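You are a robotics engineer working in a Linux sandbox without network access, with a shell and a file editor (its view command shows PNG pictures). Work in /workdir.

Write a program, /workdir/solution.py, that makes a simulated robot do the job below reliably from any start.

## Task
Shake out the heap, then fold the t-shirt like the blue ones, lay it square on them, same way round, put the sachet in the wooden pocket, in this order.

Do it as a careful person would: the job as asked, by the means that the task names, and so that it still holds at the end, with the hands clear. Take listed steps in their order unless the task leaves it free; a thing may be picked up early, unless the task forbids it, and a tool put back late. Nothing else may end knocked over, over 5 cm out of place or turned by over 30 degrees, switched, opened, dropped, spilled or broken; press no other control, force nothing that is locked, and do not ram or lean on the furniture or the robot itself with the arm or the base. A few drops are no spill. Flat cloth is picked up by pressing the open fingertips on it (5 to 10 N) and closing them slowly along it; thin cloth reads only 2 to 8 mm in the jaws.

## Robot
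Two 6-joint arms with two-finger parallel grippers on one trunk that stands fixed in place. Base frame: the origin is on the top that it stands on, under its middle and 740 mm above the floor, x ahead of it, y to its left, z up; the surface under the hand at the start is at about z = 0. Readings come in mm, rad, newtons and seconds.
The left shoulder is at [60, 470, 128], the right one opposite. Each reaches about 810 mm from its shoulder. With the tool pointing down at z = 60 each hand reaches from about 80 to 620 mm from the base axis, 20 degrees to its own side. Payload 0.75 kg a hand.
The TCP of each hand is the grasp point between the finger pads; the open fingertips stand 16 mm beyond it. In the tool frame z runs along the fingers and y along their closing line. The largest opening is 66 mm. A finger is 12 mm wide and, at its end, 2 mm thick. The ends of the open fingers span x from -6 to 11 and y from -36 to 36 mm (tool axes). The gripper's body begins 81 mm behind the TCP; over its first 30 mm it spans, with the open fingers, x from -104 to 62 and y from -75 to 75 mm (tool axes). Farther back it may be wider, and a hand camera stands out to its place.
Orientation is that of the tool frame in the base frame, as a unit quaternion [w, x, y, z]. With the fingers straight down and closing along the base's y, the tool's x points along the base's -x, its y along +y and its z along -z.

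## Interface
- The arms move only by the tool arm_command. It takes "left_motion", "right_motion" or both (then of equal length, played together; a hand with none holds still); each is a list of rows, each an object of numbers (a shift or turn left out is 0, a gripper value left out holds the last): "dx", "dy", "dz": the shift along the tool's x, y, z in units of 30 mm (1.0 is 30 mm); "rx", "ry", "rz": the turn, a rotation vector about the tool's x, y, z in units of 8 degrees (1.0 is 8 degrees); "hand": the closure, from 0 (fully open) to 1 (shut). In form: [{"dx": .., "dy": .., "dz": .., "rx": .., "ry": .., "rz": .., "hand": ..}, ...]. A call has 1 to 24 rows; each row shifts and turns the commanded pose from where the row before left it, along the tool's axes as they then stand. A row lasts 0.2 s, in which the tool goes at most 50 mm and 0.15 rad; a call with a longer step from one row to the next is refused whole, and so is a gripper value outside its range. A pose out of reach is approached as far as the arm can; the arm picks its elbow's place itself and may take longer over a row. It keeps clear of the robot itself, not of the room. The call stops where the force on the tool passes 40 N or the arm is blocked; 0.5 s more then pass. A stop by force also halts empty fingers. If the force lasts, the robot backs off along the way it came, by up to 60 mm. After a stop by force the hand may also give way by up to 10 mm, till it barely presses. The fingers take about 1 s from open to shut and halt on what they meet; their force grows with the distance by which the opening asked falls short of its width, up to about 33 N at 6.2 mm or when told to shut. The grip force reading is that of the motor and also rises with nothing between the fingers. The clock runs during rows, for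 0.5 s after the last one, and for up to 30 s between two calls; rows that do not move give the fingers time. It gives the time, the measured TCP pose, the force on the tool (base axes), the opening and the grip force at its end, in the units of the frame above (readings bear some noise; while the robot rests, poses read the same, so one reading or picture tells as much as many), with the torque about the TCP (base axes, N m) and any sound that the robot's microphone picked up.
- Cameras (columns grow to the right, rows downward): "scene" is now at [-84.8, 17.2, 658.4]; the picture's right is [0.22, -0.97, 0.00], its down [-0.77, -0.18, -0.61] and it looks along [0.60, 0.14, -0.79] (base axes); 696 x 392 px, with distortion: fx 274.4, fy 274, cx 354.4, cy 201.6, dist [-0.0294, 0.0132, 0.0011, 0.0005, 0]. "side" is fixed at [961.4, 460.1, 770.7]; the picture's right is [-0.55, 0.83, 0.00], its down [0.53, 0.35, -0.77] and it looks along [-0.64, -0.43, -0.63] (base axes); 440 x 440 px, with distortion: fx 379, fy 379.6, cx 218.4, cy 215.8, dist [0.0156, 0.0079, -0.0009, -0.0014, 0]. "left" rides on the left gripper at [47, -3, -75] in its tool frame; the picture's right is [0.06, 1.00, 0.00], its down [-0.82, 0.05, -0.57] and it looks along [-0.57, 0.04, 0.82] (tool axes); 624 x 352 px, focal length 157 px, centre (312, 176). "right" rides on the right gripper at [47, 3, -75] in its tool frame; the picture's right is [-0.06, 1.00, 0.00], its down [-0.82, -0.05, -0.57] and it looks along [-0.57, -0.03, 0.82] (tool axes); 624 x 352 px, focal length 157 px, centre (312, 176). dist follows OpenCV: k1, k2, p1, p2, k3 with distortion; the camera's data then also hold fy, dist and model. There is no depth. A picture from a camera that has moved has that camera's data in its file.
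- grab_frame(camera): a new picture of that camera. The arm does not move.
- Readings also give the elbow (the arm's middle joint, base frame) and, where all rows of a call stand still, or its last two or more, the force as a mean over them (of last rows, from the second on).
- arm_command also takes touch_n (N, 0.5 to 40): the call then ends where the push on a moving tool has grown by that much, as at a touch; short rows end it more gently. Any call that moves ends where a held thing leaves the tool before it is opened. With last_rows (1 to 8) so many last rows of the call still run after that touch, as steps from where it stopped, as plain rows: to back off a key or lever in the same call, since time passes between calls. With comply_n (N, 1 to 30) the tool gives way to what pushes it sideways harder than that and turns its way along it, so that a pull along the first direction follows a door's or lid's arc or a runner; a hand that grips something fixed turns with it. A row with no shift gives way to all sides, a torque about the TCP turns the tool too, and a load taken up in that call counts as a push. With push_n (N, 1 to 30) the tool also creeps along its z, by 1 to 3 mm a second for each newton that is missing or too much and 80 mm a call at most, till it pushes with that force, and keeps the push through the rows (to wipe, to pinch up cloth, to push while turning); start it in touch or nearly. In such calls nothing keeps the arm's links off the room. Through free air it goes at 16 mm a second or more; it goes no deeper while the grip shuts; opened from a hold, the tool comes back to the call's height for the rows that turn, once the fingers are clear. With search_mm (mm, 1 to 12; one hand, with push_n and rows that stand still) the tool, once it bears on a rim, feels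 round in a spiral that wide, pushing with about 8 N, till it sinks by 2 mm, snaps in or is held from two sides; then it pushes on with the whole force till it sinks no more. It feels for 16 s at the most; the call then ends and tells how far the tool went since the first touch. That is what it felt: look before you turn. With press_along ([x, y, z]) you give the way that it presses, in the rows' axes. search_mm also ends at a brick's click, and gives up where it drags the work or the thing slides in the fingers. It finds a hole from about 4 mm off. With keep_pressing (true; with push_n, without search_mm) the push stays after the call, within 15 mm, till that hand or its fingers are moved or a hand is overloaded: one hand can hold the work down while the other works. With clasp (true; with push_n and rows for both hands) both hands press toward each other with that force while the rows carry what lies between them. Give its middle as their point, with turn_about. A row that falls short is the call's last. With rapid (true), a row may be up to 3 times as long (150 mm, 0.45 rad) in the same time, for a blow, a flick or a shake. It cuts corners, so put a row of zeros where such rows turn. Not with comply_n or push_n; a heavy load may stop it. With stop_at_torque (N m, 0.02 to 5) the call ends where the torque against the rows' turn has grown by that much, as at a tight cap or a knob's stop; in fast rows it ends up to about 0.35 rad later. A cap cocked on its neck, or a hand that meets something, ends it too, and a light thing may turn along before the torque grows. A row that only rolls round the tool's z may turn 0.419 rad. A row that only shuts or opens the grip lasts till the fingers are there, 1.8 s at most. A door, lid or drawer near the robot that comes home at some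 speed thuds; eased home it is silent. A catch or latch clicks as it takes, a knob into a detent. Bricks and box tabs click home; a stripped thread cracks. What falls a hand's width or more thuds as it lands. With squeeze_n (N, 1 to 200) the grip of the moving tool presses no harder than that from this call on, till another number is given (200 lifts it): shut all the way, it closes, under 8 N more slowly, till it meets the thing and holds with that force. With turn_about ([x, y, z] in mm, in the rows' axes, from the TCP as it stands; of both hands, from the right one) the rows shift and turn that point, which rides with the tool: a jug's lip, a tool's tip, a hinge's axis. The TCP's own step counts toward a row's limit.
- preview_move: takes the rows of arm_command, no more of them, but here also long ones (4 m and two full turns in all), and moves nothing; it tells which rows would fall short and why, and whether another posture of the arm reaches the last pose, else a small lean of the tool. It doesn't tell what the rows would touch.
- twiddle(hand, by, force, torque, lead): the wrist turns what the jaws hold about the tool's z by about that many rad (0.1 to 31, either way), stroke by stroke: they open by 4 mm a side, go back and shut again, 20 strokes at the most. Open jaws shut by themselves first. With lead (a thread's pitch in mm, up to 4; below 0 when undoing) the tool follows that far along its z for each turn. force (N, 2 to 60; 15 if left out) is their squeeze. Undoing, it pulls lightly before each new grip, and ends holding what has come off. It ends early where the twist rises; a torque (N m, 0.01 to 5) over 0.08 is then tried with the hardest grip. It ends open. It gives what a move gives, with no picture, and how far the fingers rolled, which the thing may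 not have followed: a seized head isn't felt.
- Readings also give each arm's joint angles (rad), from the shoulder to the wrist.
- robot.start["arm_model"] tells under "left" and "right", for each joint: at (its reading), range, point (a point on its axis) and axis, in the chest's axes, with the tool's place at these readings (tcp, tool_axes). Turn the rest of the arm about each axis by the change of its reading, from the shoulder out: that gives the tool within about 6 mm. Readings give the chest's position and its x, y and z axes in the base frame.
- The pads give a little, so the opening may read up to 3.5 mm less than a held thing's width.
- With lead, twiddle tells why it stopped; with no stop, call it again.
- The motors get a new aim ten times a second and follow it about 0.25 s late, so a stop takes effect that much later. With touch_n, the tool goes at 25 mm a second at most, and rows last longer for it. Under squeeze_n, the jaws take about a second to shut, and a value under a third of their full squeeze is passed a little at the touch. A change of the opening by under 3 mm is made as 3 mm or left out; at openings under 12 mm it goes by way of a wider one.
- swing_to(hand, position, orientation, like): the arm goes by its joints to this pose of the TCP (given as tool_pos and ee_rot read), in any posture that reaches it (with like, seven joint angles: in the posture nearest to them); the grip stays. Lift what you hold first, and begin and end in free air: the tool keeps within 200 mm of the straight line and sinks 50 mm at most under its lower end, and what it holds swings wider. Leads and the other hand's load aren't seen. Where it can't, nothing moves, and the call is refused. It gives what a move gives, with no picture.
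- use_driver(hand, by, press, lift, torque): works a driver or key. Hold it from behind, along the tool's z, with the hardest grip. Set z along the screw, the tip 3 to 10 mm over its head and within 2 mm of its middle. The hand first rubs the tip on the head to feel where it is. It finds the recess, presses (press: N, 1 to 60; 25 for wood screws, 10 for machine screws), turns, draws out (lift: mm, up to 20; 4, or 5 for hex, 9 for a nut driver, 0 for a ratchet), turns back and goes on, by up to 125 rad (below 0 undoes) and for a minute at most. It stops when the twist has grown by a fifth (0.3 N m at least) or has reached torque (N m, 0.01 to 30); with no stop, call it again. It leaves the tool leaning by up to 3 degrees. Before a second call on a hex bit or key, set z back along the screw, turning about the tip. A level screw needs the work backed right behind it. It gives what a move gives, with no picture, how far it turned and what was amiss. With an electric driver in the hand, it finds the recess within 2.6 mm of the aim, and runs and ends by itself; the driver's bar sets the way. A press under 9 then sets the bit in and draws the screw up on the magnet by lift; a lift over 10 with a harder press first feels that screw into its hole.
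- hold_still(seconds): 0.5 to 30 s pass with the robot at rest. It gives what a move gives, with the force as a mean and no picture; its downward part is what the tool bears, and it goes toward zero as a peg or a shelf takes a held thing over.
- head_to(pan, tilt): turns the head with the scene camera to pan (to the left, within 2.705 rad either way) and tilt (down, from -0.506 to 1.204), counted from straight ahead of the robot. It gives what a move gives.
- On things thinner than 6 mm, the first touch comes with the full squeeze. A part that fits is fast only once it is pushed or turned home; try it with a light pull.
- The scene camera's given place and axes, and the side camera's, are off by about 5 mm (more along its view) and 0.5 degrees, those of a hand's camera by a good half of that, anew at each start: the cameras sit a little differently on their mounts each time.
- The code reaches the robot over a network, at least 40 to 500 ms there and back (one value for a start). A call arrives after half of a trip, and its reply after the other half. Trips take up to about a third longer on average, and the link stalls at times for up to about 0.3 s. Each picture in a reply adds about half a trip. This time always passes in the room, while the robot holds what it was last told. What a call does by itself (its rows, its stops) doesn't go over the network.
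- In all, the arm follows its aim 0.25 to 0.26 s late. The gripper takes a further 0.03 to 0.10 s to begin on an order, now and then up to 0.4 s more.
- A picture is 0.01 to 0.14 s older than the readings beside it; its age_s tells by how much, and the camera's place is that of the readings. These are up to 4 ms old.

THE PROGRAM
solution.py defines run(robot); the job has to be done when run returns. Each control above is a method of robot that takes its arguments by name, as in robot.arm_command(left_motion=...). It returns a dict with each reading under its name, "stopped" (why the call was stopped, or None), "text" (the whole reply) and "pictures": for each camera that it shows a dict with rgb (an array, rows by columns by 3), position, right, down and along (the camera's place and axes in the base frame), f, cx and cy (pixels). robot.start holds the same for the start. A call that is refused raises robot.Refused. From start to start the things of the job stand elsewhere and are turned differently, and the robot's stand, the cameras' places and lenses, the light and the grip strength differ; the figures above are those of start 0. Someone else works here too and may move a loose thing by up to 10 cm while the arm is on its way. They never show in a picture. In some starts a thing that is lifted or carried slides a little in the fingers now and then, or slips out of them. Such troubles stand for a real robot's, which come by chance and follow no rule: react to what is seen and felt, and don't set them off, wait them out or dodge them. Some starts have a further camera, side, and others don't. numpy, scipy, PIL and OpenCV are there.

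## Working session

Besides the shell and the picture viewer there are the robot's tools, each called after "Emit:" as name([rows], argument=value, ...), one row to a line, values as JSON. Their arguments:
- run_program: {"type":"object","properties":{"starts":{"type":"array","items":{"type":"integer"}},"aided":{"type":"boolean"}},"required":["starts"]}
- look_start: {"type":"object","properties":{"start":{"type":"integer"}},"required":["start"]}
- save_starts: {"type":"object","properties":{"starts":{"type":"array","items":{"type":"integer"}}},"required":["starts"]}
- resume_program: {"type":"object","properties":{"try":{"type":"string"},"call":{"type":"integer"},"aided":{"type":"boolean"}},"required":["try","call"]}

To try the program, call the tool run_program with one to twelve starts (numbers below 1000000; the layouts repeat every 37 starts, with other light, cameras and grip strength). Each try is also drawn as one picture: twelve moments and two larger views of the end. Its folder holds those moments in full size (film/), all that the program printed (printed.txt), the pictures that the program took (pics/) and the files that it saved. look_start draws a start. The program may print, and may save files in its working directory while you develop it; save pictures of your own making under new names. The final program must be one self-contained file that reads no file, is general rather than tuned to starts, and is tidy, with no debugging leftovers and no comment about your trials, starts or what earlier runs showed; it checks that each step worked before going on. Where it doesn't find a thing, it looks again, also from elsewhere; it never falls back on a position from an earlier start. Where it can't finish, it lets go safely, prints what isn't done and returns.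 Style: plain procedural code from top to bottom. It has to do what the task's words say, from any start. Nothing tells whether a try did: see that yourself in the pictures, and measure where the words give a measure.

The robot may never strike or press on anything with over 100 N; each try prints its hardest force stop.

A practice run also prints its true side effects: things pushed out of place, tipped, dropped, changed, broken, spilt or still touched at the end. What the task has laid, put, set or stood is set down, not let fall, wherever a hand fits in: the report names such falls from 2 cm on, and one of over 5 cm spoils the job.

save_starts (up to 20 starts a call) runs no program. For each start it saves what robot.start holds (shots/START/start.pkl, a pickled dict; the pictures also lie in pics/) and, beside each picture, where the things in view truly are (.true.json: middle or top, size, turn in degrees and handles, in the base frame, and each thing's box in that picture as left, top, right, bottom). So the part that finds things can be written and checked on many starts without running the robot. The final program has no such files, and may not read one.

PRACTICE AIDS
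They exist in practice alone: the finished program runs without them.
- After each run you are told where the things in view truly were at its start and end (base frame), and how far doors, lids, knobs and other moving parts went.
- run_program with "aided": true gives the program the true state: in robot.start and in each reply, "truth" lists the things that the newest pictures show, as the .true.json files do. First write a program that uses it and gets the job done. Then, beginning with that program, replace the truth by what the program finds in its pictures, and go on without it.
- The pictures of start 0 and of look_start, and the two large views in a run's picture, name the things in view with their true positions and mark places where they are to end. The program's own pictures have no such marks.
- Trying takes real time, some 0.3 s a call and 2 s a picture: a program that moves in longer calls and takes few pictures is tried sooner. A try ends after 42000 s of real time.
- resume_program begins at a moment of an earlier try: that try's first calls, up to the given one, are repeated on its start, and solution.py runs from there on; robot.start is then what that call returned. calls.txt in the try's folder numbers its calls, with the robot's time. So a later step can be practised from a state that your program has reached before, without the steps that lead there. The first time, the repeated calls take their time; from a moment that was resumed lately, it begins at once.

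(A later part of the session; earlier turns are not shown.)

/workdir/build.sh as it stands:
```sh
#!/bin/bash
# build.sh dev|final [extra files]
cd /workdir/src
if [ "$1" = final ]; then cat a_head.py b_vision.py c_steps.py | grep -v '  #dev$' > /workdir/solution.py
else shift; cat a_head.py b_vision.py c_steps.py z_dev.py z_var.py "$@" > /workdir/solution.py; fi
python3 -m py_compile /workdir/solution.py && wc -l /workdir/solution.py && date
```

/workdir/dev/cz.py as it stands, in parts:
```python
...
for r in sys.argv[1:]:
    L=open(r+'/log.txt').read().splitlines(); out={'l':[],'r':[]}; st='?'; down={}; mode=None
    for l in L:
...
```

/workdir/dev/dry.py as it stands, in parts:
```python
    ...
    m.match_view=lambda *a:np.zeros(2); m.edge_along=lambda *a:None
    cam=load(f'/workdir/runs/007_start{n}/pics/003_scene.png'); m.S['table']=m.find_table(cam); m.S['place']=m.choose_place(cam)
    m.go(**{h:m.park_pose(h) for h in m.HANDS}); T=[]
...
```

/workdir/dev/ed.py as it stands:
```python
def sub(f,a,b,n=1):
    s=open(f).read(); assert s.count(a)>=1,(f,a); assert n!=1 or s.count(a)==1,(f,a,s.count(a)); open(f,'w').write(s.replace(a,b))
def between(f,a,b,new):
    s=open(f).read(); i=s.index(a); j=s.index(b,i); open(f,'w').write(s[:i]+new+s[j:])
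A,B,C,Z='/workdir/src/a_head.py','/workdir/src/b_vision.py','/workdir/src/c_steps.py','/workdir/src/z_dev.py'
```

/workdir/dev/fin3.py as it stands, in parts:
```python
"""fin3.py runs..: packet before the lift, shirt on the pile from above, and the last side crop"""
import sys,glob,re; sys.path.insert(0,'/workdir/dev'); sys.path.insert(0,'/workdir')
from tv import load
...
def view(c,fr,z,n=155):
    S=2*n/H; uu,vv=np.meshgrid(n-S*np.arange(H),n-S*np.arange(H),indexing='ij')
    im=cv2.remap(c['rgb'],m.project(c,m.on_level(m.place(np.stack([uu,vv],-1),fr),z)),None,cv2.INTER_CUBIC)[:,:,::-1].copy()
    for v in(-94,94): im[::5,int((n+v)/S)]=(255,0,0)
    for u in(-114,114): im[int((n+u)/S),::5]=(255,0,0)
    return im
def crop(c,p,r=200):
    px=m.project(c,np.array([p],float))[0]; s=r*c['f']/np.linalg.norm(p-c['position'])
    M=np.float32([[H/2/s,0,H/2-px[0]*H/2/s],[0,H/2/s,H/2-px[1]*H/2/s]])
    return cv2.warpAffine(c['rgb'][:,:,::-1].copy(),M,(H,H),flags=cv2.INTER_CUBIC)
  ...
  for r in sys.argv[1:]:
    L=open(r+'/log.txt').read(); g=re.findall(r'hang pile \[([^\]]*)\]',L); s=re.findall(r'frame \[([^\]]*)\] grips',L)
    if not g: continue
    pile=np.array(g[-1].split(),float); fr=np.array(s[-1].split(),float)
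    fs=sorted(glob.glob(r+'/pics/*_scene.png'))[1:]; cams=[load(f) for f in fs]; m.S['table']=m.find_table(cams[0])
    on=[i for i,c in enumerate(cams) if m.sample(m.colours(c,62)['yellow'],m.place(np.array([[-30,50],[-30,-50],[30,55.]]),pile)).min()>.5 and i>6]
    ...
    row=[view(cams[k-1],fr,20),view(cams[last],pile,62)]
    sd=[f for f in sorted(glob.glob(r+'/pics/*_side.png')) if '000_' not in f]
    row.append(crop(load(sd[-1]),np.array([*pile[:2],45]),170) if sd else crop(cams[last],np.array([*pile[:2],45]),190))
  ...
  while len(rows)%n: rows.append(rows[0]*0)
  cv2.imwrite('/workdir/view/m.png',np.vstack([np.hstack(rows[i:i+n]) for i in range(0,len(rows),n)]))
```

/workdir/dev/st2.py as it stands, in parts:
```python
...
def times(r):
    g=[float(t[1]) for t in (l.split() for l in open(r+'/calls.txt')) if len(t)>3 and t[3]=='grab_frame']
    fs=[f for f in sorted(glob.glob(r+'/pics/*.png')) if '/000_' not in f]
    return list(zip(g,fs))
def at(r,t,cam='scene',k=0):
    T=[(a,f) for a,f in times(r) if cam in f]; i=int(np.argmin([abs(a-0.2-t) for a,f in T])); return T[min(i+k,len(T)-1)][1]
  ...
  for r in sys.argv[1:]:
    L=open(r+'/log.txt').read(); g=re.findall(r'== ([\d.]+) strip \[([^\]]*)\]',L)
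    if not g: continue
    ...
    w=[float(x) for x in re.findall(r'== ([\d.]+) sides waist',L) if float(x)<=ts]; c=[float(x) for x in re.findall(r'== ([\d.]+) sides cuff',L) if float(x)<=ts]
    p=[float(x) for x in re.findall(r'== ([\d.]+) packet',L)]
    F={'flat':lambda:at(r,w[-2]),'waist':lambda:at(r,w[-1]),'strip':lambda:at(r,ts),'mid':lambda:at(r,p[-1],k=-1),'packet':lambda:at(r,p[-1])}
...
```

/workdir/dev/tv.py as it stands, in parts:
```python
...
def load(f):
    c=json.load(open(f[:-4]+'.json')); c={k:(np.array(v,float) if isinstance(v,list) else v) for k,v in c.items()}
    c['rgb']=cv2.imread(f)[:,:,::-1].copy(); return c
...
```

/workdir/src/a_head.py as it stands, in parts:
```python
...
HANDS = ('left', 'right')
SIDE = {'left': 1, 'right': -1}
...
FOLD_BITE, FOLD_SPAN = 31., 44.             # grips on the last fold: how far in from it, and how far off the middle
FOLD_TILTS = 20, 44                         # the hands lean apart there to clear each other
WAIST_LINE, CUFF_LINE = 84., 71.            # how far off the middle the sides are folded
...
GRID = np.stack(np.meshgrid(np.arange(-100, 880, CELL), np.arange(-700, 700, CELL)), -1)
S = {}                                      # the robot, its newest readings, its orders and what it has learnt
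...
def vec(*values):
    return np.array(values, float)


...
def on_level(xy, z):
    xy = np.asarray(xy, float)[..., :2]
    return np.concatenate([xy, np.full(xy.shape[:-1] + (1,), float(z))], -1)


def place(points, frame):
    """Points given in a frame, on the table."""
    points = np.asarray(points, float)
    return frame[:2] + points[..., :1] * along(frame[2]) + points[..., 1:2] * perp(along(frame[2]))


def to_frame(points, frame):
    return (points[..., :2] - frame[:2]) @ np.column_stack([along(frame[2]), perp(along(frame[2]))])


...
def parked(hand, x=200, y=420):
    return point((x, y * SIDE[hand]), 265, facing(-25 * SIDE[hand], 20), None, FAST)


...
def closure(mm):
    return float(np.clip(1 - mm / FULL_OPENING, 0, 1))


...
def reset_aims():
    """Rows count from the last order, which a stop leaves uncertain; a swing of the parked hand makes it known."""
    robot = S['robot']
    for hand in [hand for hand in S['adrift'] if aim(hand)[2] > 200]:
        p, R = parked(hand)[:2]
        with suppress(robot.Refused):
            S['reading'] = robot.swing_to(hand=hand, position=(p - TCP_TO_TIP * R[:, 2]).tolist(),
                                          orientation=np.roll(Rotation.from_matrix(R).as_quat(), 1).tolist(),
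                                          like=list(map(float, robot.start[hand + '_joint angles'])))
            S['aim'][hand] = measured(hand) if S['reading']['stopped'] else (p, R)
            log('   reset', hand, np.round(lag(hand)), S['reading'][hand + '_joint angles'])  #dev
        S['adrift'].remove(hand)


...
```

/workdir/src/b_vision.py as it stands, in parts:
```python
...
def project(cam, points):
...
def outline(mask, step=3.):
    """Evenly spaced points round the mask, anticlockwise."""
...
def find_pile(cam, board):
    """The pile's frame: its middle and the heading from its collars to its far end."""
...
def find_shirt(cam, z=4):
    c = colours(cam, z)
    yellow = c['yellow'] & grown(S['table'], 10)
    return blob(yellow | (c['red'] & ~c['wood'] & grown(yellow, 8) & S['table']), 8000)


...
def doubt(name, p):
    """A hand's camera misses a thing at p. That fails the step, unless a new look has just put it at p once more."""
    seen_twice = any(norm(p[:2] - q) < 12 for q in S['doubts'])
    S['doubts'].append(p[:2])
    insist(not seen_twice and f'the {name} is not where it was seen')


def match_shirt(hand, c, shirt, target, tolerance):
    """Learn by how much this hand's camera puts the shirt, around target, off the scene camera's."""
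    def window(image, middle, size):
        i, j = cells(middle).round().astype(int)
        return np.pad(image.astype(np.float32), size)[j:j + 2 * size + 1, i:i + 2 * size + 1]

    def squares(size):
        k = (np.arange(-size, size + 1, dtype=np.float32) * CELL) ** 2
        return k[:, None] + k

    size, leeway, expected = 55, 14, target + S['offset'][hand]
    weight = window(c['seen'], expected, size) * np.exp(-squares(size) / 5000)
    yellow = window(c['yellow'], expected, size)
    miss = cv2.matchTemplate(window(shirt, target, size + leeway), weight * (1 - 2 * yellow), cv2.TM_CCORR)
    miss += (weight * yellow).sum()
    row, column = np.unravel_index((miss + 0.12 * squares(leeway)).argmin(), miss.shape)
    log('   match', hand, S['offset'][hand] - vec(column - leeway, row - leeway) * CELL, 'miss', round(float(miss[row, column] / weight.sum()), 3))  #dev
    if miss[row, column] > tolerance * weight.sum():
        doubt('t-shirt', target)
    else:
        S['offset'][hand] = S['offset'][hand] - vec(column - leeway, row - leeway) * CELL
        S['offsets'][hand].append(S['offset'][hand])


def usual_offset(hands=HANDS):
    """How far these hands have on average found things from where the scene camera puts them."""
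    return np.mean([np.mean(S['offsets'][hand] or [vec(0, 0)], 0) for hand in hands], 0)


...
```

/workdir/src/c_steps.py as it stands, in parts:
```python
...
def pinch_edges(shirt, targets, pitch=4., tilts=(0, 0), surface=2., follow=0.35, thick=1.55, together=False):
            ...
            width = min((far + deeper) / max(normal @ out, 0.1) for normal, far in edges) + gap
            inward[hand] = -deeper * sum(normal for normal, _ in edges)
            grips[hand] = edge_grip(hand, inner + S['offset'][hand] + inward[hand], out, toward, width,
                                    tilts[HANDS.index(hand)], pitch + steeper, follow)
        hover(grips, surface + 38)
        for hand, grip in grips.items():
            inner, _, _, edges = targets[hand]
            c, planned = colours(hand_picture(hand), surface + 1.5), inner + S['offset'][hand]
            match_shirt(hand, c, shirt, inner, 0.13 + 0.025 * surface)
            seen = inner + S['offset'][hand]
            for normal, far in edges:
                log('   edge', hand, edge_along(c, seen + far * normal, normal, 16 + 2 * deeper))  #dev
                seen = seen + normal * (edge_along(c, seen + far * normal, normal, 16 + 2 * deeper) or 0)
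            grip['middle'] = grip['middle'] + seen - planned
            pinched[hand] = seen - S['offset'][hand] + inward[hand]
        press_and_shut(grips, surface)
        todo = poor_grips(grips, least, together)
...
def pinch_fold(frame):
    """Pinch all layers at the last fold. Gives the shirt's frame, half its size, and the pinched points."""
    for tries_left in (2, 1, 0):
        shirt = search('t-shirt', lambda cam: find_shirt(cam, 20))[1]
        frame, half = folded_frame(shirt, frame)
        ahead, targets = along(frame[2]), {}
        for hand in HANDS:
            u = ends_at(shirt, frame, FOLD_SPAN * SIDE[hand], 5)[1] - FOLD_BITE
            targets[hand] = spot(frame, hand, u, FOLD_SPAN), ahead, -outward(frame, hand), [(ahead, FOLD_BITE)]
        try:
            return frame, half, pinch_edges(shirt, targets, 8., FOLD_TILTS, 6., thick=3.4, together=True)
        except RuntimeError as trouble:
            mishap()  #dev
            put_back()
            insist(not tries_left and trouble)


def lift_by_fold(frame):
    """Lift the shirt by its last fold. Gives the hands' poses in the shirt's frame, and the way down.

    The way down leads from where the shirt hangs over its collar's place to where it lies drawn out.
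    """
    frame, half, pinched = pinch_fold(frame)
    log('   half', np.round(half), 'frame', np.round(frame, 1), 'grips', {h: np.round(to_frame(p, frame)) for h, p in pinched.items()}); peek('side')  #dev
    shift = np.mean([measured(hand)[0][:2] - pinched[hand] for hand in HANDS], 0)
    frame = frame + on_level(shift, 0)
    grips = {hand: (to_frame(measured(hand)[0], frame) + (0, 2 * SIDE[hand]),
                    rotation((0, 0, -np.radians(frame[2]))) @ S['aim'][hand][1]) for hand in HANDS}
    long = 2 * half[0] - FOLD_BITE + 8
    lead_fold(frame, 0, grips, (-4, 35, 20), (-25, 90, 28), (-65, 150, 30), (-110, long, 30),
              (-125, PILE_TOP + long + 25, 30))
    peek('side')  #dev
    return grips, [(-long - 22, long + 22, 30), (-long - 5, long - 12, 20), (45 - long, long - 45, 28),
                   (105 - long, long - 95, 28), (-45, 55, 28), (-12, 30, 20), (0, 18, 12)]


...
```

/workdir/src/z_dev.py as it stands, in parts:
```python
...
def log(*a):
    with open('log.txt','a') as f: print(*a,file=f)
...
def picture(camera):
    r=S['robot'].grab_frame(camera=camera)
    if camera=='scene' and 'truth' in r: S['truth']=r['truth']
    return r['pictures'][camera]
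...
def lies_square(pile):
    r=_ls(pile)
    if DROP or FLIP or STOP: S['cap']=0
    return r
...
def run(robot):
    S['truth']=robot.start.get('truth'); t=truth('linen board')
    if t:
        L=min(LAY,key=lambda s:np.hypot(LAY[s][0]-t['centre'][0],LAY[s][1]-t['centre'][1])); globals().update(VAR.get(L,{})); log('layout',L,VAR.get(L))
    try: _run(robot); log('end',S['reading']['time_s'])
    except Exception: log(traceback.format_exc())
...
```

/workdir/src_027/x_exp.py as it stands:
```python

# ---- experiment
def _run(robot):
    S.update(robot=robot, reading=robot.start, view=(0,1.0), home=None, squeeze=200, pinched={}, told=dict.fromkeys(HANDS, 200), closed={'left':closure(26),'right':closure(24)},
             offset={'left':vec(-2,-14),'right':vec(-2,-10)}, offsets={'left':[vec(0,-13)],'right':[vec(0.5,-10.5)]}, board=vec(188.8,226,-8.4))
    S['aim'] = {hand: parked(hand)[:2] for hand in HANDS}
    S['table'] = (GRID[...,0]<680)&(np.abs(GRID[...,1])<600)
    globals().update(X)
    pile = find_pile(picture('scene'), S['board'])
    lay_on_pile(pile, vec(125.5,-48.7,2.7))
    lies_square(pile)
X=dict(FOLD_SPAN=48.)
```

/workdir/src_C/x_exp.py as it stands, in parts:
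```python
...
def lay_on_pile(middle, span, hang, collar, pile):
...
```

```bash
cd /workdir && cp -r src src_032 && python3 - <<'E'
import sys; sys.path.insert(0,'dev')
from ed import *
sub(B,'''def match_shirt(hand, c, shirt, target, tolerance):
    """Learn by how much this hand's camera puts the shirt, around target, off the scene camera's."""''','''def match_shirt(hand, c, shirt, target, surface):
    """Learn by how much this hand's camera puts the shirt, around target, off the scene camera's, if it lies flat."""''')
sub(B,'''    if miss[row, column] > tolerance * weight.sum():
        doubt('t-shirt', target)
    else:''','''    if miss[row, column] > (0.13 + 0.03 * surface) * weight.sum():
        doubt('t-shirt', target)
    elif surface < 5:''')
sub(C,"match_shirt(hand, c, shirt, inner, 0.13 + 0.025 * surface)","match_shirt(hand, c, shirt, inner, surface)")
sub(C,'''    """Pinch all layers at the last fold. Gives the shirt's frame, half its size, and the pinched points."""
''','''    """Pinch all layers at the last fold. Gives the shirt's frame, half its size, and the pinched points."""
    S['offset'] = {hand: usual_offset([hand]) for hand in HANDS}
''')
sub(C,"(0, 2 * SIDE[hand]),","(0, FOLD_STRETCH * SIDE[hand]),")
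sub(A,"FOLD_TILTS = 20, 44 ","FOLD_STRETCH = 6.\nFOLD_TILTS = 20, 44 ")
E
cat > dev/mkexp.py <<'E'
"""mkexp.py run 'X dict' : experiment build that resumes before lay_on_pile"""
import sys,re,numpy as np,subprocess
r=sys.argv[1]; L=open('/workdir/runs/'+r+'/log.txt').read(); head=L[:L.index(' packet ')]
off={h:[[float(x) for x in m.split()] for m in re.findall(r'match %s \[([^\]]*)\]'%h,head)] for h in('left','right')}
board=[float(x) for x in re.findall(r'== [\d.]+ board \[([^\]]*)\]',L[:L.index('half [')])[-1].split()]
tb=float(re.findall(r'== ([\d.]+) board \[',L[:L.index('half [')])[-1])
fr=[float(x) for x in re.findall(r'frame \[([^\]]*)\] grips',L)[0].split()]
T=[l.split() for l in open('/workdir/runs/'+r+'/calls.txt') if l[0].isdigit()]
print('call',[t[0] for t in T if abs(float(t[1])-tb)<0.6 and t[3]=='grab_frame'],'board',board)
open('/workdir/src/x_exp.py','w').write(f'''

# ---- experiment
def _run(robot):
    S.update(robot=robot, reading=robot.start, view=(0,1.0), home=None, squeeze=200, pinched={{}}, adrift=set(), doubts=[], told=dict.fromkeys(HANDS, 200), closed={{'left':closure(26),'right':closure(24)}},
             offsets={{h:list(np.array(o)) for h,o in {off}.items()}}, board=vec(*{board}))
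    S['offset']={{h:S['offsets'][h][-1] for h in HANDS}}; S['cap']=999
    S['aim'] = {{hand: parked(hand)[:2] for hand in HANDS}}
    S['table'] = (GRID[...,0]<680)&(np.abs(GRID[...,1])<600)
    globals().update(X); log('X',X)
    pile = find_pile(picture('scene'), S['board'])
    lay_on_pile(pile, vec(*{fr}))
    lies_square(pile)
X={sys.argv[2]}
''')
subprocess.run(['/workdir/build.sh','dev','x_exp.py'])
E
python3 dev/mkexp.py 032_start127 "dict(FOLD_SPAN=56.,FOLD_STRETCH=6.)"
```

```text
1627 /workdir/solution.py
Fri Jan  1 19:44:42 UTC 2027
call ['90'] board [122.9, 205.6, -3.1]
```

Emit:
resume_program(try="032_start127", call=90, aided=true)

```text
start 127: the program ran to its end; ended at 216 s after 22 calls; force stops 0; side effects: linen board was pushed out of place; picture: runs/033_start127/film.png
truly, at the start (base frame, mm): yellow t-shirt middle [389.0, 2.0, 32.0], its own corners (two of the hem, then the upper outer ends) [[463.0, 30.0, 1.0], [396.0, 1.0, 1.0], [313.0, 82.0, 1.0], [464.0, -55.0, 1.0]], the middle of its top edge [302.0, -1.0, 5.0], 21% lying open; sachet middle [420.0, -461.0, 11.0], turned 85.0 degrees; wooden pocket top [233.0, 292.0, 8.0], turned 100.0 degrees; folded blue t-shirt middle [408.0, 321.0, 39.0], turned 101.0 degrees; linen board middle [359.0, 315.0, 13.0], turned 100.0 degrees; folded blue t-shirt middle [403.0, 320.0, 18.0], turned 100.0 degrees
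truly, at the end (base frame, mm): yellow t-shirt middle [298.0, 189.0, 63.0], its own corners (two of the hem, then the upper outer ends) [[215.0, 166.0, 69.0], [210.0, 229.0, 64.0], [274.0, 151.0, 69.0], [258.0, 202.0, 71.0]], the middle of its top edge [183.0, 181.0, 51.0], 29% lying open; sachet middle [420.0, -461.0, 11.0], turned 85.0 degrees; wooden pocket top [119.0, 205.0, 8.0], turned 87.0 degrees; folded blue t-shirt middle [296.0, 192.0, 39.0], turned 87.0 degrees; linen board middle [248.0, 197.0, 13.0], turned 87.0 degrees; folded blue t-shirt middle [294.0, 199.0, 18.0], turned 86.0 degrees
```

```bash
cd /workdir/runs && cat 033_start127/log.txt | cut -c1-200; ls 033_start127/pics; cat > ../dev/ex.py <<'E'
"""ex.py runs..: for lift experiments: hang pictures (side), final from above, final from the side"""
import sys,glob,re; sys.path.insert(0,'/workdir/dev'); sys.path.insert(0,'/workdir')
from fin3 import *
rows=[]
for r in sys.argv[1:]:
    L=open(r+'/log.txt').read(); pile=np.array(re.findall(r'hang pile \[([^\]]*)\]',L)[-1].split(),float); fr=np.array(re.findall(r'frame \[([^\]]*)\] grips',L)[-1].split(),float)
    sc=sorted(glob.glob(r+'/pics/*_scene.png')); sd=[f for f in sorted(glob.glob(r+'/pics/*_side.png')) if '000_' not in f]
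    n=len(re.findall('hang pile',L)); sd=sd[-(3+2*n):]
    row=[crop(load(sd[1]),np.array([*m.place((-40,0),fr),190]),170),crop(load(sd[2]),np.array([*m.place((-120,0),pile),170]),170),crop(load(sd[-2]),np.array([*pile[:2],60]),170),view(load(sc[-2]),pile,62),view(load(sc[-1]),pile,62),crop(load(sd[-1]),np.array([*pile[:2],45]),170)]
    cv2.putText(row[0],r,(4,20),0,0.6,(0,0,255),2); rows.append(np.hstack(row))
cv2.imwrite('/workdir/view/m.png',np.vstack(rows))
E
python3 ../dev/ex.py 032_start127 033_start127
```

```text
layout 12 {'PEEL_HEIGHT': 65.0, 'SHOULDER_GRIP': (31.0, 19.0, 40.0)}
X {'FOLD_SPAN': 56.0, 'FOLD_STRETCH': 6.0}
   match left [-6.5 -8.5] miss 0.021
   edge left 1.0
   match right [-5.  4.] miss 0.055
   edge right 0.0
   lag {'left': array([ 2.8, -1.3,  7.4]), 'right': array([3. , 1.7, 9.7])} F {'left': np.float64(2.8), 'right': np.float64(3.0)}
[down] t=190.5
    l tip=[367.  -19.3  11.5] err=[ 4.7 -3.8 14.8] F=[5.2, -1.2, 13.6] w=41.0 g=0.4
    r tip=[ 358.3 -118.1   15.5] err=[ 3.9  3.8 13.1] F=[2.0, 0.9, 5.9] w=40.5 g=0.0
[down] t=191.6
    r tip=[ 359.2 -117.3   14. ] err=[ 4.7  4.6 16.6] F=[-0.2, -2.1, 11.5] w=41.0 g=1.4
[pinch] t=193.8
    l tip=[354.  -19.8  13.5] err=[12.  -6.1 19.6] F=[7.3, -5.3, 14.5] w=6.2 g=33.0
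    r tip=[ 351.1 -114.5   15.4] err=[14.6  5.9 20.8] F=[8.6, 1.2, 16.1] w=6.5 g=33.4
   half [116.  92.] frame [266.5 -54.1  -5. ] grips {'left': array([85., 56.]), 'right': array([ 84., -56.])}
   lag {'left': array([-1., -0.,  1.]), 'right': array([ 1.,  1., -9.])} w [6.0, 6.2] T -0.9
   hang pile [299.5 194.   -3.1] goal [290.8 188.8  -3.1]
   lag {'left': array([ 3., -5.,  0.]), 'right': array([ 1., -2., -0.])} w [6.0, 6.2] T -1.2
   lag {'left': array([-5., -1.,  2.]), 'right': array([-3.,  2.,  3.])} w [6.0, 6.2] T -4.5
[set] t=206.3
    l tip=[370.6 236.4  70.3] err=[-5.  -1.2  2.3] F=[-3.8, 1.6, 1.1] w=6.0 g=32.9
    r tip=[372.2 132.6  71.3] err=[-3.   1.7  3.3] F=[-6.7, -7.4, 1.3] w=6.2 g=33.2
   off [-4. -4.]
   lag {'left': array([-5., -2.,  3.]), 'right': array([-3.,  1.,  5.])} w [6.0, 6.2] T -4.0
      truth {'centre': [298.0, 190.0, 63.0], 'corners': [[206.0, 289.0, 56.0], [200.0, 98.0, 69.0], [375.0, 100.0, 71.0], [383.0, 287.0, 56.0]], 'top_z': 86.0, 'own_corners': [[217.0, 166.0, 70.0], [2
== 214.2 on pile: near far left left right right [12.  2. -4.  2. 12. -3.]
      truth {'centre': [298.0, 189.0, 63.0], 'corners': [[206.0, 289.0, 54.0], [199.0, 98.0, 63.0], [396.0, 105.0, 65.0], [385.0, 283.0, 64.0]], 'top_z': 83.0, 'own_corners': [[215.0, 166.0, 69.0], [2
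       [{'centre': [420.0, -461.0, 11.0], 'yaw': 85.0, 'tilt': 0}, {'top': [119.0, 205.0, 8.0], 'yaw': 87.0}, {'centre': [296.0, 192.0, 39.0], 'yaw': 87.0, 'tilt': 0}, {'centre': [294.0, 199.0, 18.0],
end 214.2
114_scene.json
114_scene.png
115_scene.json
115_scene.png
116_scene.json
116_scene.png
118_left.json
118_left.png
119_right.json
119_right.png
125_side.json
125_side.png
127_side.json
127_side.png
129_side.json
129_side.png
132_scene.json
132_scene.png
133_side.json
133_side.png
135_scene.json
135_scene.png
137_scene.json
137_scene.png
138_side.json
138_side.png
```

View /workdir/view/m.png

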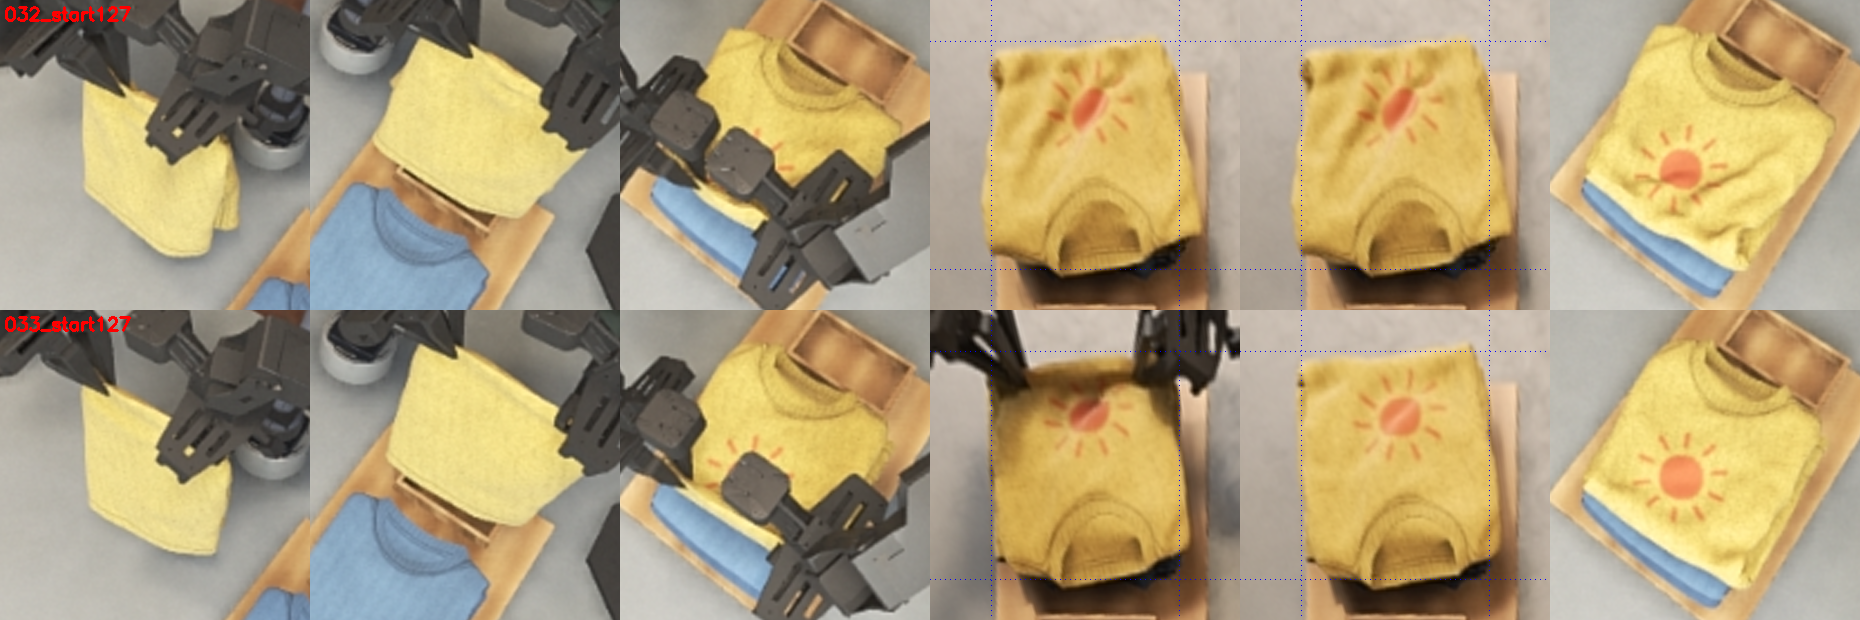

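```bash
cd /workdir && python3 dev/mkexp.py 032_start127 "dict(FOLD_SPAN=66.,FOLD_STRETCH=6.,FOLD_TILTS=(16,34))"
```

```text
1627 /workdir/solution.py
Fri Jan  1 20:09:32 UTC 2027
call ['90'] board [122.9, 205.6, -3.1]
```

Emit:
resume_program(try="032_start127", call=90, aided=true)

```text
start 127: the program ran to its end; ended at 214 s after 21 calls; force stops 0; side effects: linen board was pushed out of place; picture: runs/034_start127/film.png
truly, at the start (base frame, mm): yellow t-shirt middle [389.0, 2.0, 32.0], its own corners (two of the hem, then the upper outer ends) [[463.0, 30.0, 1.0], [396.0, 1.0, 1.0], [313.0, 82.0, 1.0], [464.0, -55.0, 1.0]], the middle of its top edge [302.0, -1.0, 5.0], 21% lying open; sachet middle [420.0, -461.0, 11.0], turned 85.0 degrees; wooden pocket top [233.0, 292.0, 8.0], turned 100.0 degrees; folded blue t-shirt middle [408.0, 321.0, 39.0], turned 101.0 degrees; linen board middle [359.0, 315.0, 13.0], turned 100.0 degrees; folded blue t-shirt middle [403.0, 320.0, 18.0], turned 100.0 degrees
truly, at the end (base frame, mm): yellow t-shirt middle [297.0, 188.0, 62.0], its own corners (two of the hem, then the upper outer ends) [[208.0, 163.0, 58.0], [220.0, 232.0, 64.0], [284.0, 149.0, 69.0], [267.0, 214.0, 71.0]], the middle of its top edge [181.0, 180.0, 50.0], 29% lying open; sachet middle [420.0, -461.0, 11.0], turned 85.0 degrees; wooden pocket top [119.0, 205.0, 8.0], turned 87.0 degrees; folded blue t-shirt middle [296.0, 192.0, 39.0], turned 87.0 degrees; linen board middle [248.0, 197.0, 13.0], turned 87.0 degrees; folded blue t-shirt middle [294.0, 199.0, 18.0], turned 86.0 degrees
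```

```bash
cd /workdir/runs && cat 034_start127/log.txt | cut -c1-200 | grep -E "pinch|tip|lag|off|pile|truth"; python3 ../dev/ex.py 033_start127 034_start127
```

```text
   lag {'left': array([ 2.4, -0.6,  3. ]), 'right': array([2.6, 1.5, 9.2])} F {'left': np.float64(2.2), 'right': np.float64(3.1)}
    l tip=[363.9  -8.   10.6] err=[ 3.8 -2.1 10. ] F=[4.5, -2.1, 7.4] w=41.0 g=0.1
    r tip=[ 355.4 -127.7   13.6] err=[ 3.9  3.7 12.5] F=[0.5, -0.6, 6.6] w=40.8 g=0.5
[pinch] t=192.4
    l tip=[350.9  -9.5  12.1] err=[10.9 -5.3 18.1] F=[7.5, -5.2, 13.3] w=6.8 g=32.3
    r tip=[ 347.6 -123.1   13.8] err=[13.9  6.7 18.8] F=[8.8, 3.0, 16.1] w=6.2 g=33.0
   lag {'left': array([0., 1., 2.]), 'right': array([  1.,   2., -10.])} w [6.5, 6.0] T -1.2
   hang pile [299.5 194.   -3.1] goal [290.8 188.8  -3.1]
   lag {'left': array([ 2., -3.,  0.]), 'right': array([ 1., -2.,  0.])} w [6.5, 6.0] T -1.4
   lag {'left': array([-4., -1.,  4.]), 'right': array([-2.,  2.,  8.])} w [6.5, 6.0] T 0.3
    l tip=[368.4 246.5  71.7] err=[-4.3 -0.7  3.7] F=[-4.7, 1.5, -0.4] w=6.5 g=33.0
    r tip=[370.7 123.8  75.7] err=[-1.7  2.3  7.7] F=[0.5, 2.1, 2.6] w=6.0 g=33.2
   off [-4. -5.]
   lag {'left': array([-5., -2.,  4.]), 'right': array([-3.,  1.,  5.])} w [6.5, 6.0] T -4.6
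      truth {'centre': [297.0, 188.0, 63.0], 'corners': [[208.0, 288.0, 57.0], [200.0, 97.0, 61.0], [375.0, 96.0, 55.0], [384.0, 290.0, 57.0]], 'top_z': 89.0, 'own_corners': [[208.0, 163.0, 59.0], [22
== 212.7 on pile: near far left left right right [14. -2. -3.  2. 16. -1.]
      truth {'centre': [297.0, 188.0, 62.0], 'corners': [[207.0, 289.0, 55.0], [199.0, 97.0, 58.0], [395.0, 106.0, 62.0], [384.0, 289.0, 55.0]], 'top_z': 81.0, 'own_corners': [[208.0, 163.0, 58.0], [2
```

View /workdir/view/m.png

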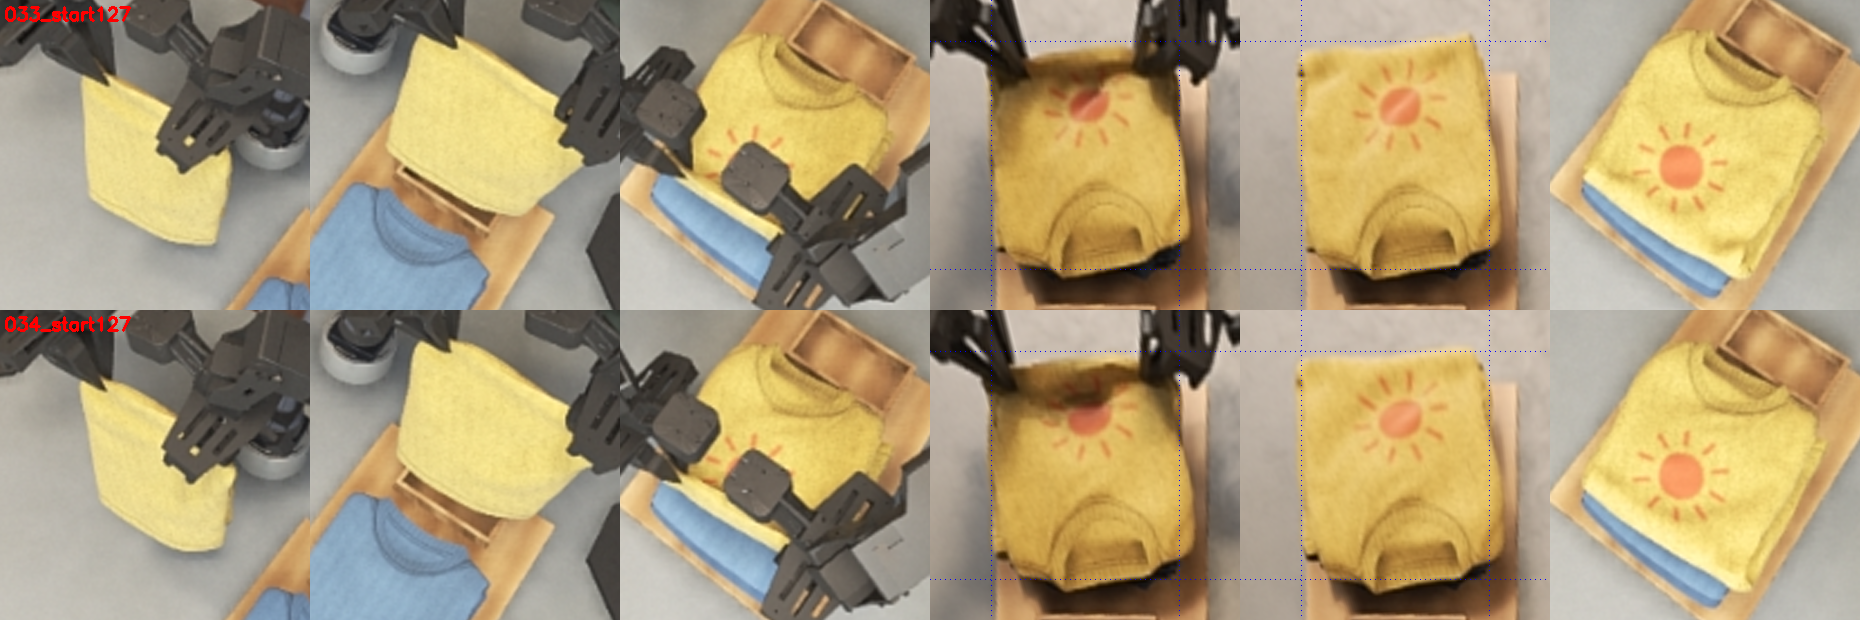

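```bash
cd /workdir/runs && awk '/ strip /{p=1} p' 032_start112/log.txt | head -40 | cut -c1-190; cat > ../dev/sh.py <<'E'
"""sh.py runs..: hand pictures at the shoulder pinches: raw and plan view with the scene outline"""
import sys,re; sys.path.insert(0,'/workdir/dev')
from st2 import *
rows=[]
for r in sys.argv[1:]:
    L=open(r+'/log.txt').read(); g=re.findall(r'== ([\d.]+) strip \[([^\]]*)\]',L); p=re.findall(r'== ([\d.]+) packet',L)
    ts=float(g[0][0]); fr=np.array(g[0][1].split(),float); sc=load(at(r,ts)); m.S['table']=np.ones(m.GRID.shape[:2],bool); sh=m.find_shirt(sc); o=m.to_frame(m.outline(sh,3.),fr)
    uu,vv=np.meshgrid(np.arange(290,90,-.6),np.arange(130,-130,-.6),indexing='ij')
    for t,f in [(ts,at(r,ts))]+[(t,f) for t,f in times(r) if ts<t<float(p[0]) and ('left' in f or 'right' in f)]:
        c=load(f); im=cv2.remap(c['rgb'],m.project(c,m.on_level(m.place(np.stack([uu,vv],-1),fr),4.5)),None,cv2.INTER_CUBIC)[:,:,::-1].copy()
        for u,v in o: cv2.circle(im,(int((130-v)/.6),int((290-u)/.6)),1,(255,0,0),-1)
        cv2.putText(im,r.split('start')[-1]+' '+f.split('/')[-1][:-4]+' z%.0f'%c['position'][2],(4,16),0,0.55,(0,0,255),2); rows.append(im)
n=4
while len(rows)%n: rows.append(rows[0]*0)
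cv2.imwrite('/workdir/view/m.png',np.vstack([np.hstack(rows[i:i+n]) for i in range(0,len(rows),n)]))
E
python3 ../dev/sh.py 032_start112 032_start124 032_start115 032_start128
```

```text
== 125.5 strip [340.  -74.1  -6.4] [-212.  228.] [(20, 88, 81), (60, 87, 85), (100, 89, 88), (140, 87, 89), (180, 86, 88), (220, 86, 88), (260, 85, 85), (300, 84, 83), (340, 81, 80), (380, 7
      truth {'centre': [367.0, -69.0, 9.0], 'corners': [[133.0, -123.0, 7.0], [571.0, -147.0, 2.0], [587.0, -41.0, 2.0], [155.0, 39.0, 7.0]], 'top_z': 39.0, 'own_corners': [[157.0, -60.0, 6.
   corner left 228 74
   corner right 223 79
   match left [ 24. -24.] miss 0.035
   edge left -5.0
   edge left -5.0
   match right [18. 14.] miss 0.027
   edge right -1.0
   edge right -4.0
   unreachable? left [582. -63.  21.] [-0.71459152  1.08784065  0.66895752 -0.51496696  0.60404666  0.52076022]
   lag {'left': array([1.3, 1.3, 0.4]), 'right': array([-1.5, -2.1,  1.8])} F {'left': np.float64(0.8), 'right': np.float64(-0.5)}
   unreachable? left [580. -63.   1.] [-0.71748934  1.10567579  0.70016743 -0.54968417  0.56034144  0.56158817]
[down] t=132.2
    l tip=[586.  -63.4  19.1] err=[ 6.5 -0.4 17.7] F=[-4.7, 4.4, 8.9] w=45.5 g=0.1
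    r tip=[ 561.5 -149.5    9. ] err=[3.4 0.4 9.3] F=[-0.1, -2.0, 4.7] w=46.3 g=0.2
[down] t=133.4
    r tip=[ 564.7 -146.6    8.4] err=[ 6.6  3.3 19.2] F=[-2.6, -2.3, 12.0] w=46.5 g=0.9
[pinch] t=135.5
    l tip=[571.7 -75.2  18.2] err=[15.6  3.4 19.6] F=[9.6, -3.2, 10.6] w=0.9 g=22.0
    r tip=[ 557.8 -134.5    9.3] err=[16.6 -2.5 22.9] F=[9.3, 0.8, 15.6] w=2.7 g=22.1
   MISSED ['left']
   match left [ 24. -32.] miss 0.036
   edge left -7.0
   edge left -7.0
   lag {'left': array([ 0.5,  1.7, -1.3])} F {'left': np.float64(2.8)}
[down] t=141.5
    l tip=[578.6 -76.3  19.2] err=[ 4.5  0.1 15.7] F=[-4.6, 4.5, 7.4] w=46.3 g=0.1
[pinch] t=143.9
    l tip=[567.5 -89.8  19.5] err=[17.7  2.7 23.7] F=[8.2, -1.8, 10.7] w=1.6 g=21.8
   hem [-208.    2.] drag [74.  0.] {'left': array([189.10617379,  38.82557198]), 'right': array([191.36241013, -53.54950431])} 52.187538145191276
   MISHAP RuntimeError: a hand lost what it held
[mishap] t=147.4
    l tip=[480.9 -67.8 100.9] err=[  1.9  -1.9 -23.1] F=[5.0, -5.9, -2.2] w=0.0 g=18.0
    r tip=[ 465.2 -130.6  110.1] err=[  2.6   0.  -13.9] F=[5.8, 2.8, -0.1] w=2.5 g=22.4
== 153.0 packet [383. 427.] [-152.  288.]
      truth {'centre': [421.0, -92.0, 10.0], 'corners': [[194.0, -158.0, 6.0], [567.0, -163.0, 9.0], [606.0, -47.0, 10.0], [206.0, 4.0, 7.0]], 'top_z': 52.0, 'own_corners': [[215.0, -95.0, 6
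== 153.0 strip [383.3 -97.6  -3.6] [-198.  245.] [(20, 83, 78), (60, 87, 86), (100, 89, 89), (140, 89, 90), (180, 88, 89), (220, 87, 88), (260, 87, 86), (300, 85, 83), (340, 84, 79), (380, 7
      truth {'centre': [421.0, -92.0, 10.0], 'corners': [[194.0, -158.0, 6.0], [567.0, -163.0, 9.0], [606.0, -47.0, 10.0], [206.0, 4.0, 7.0]], 'top_z': 52.0, 'own_corners': [[215.0, -95.0, 6
   corner left 242 76
```

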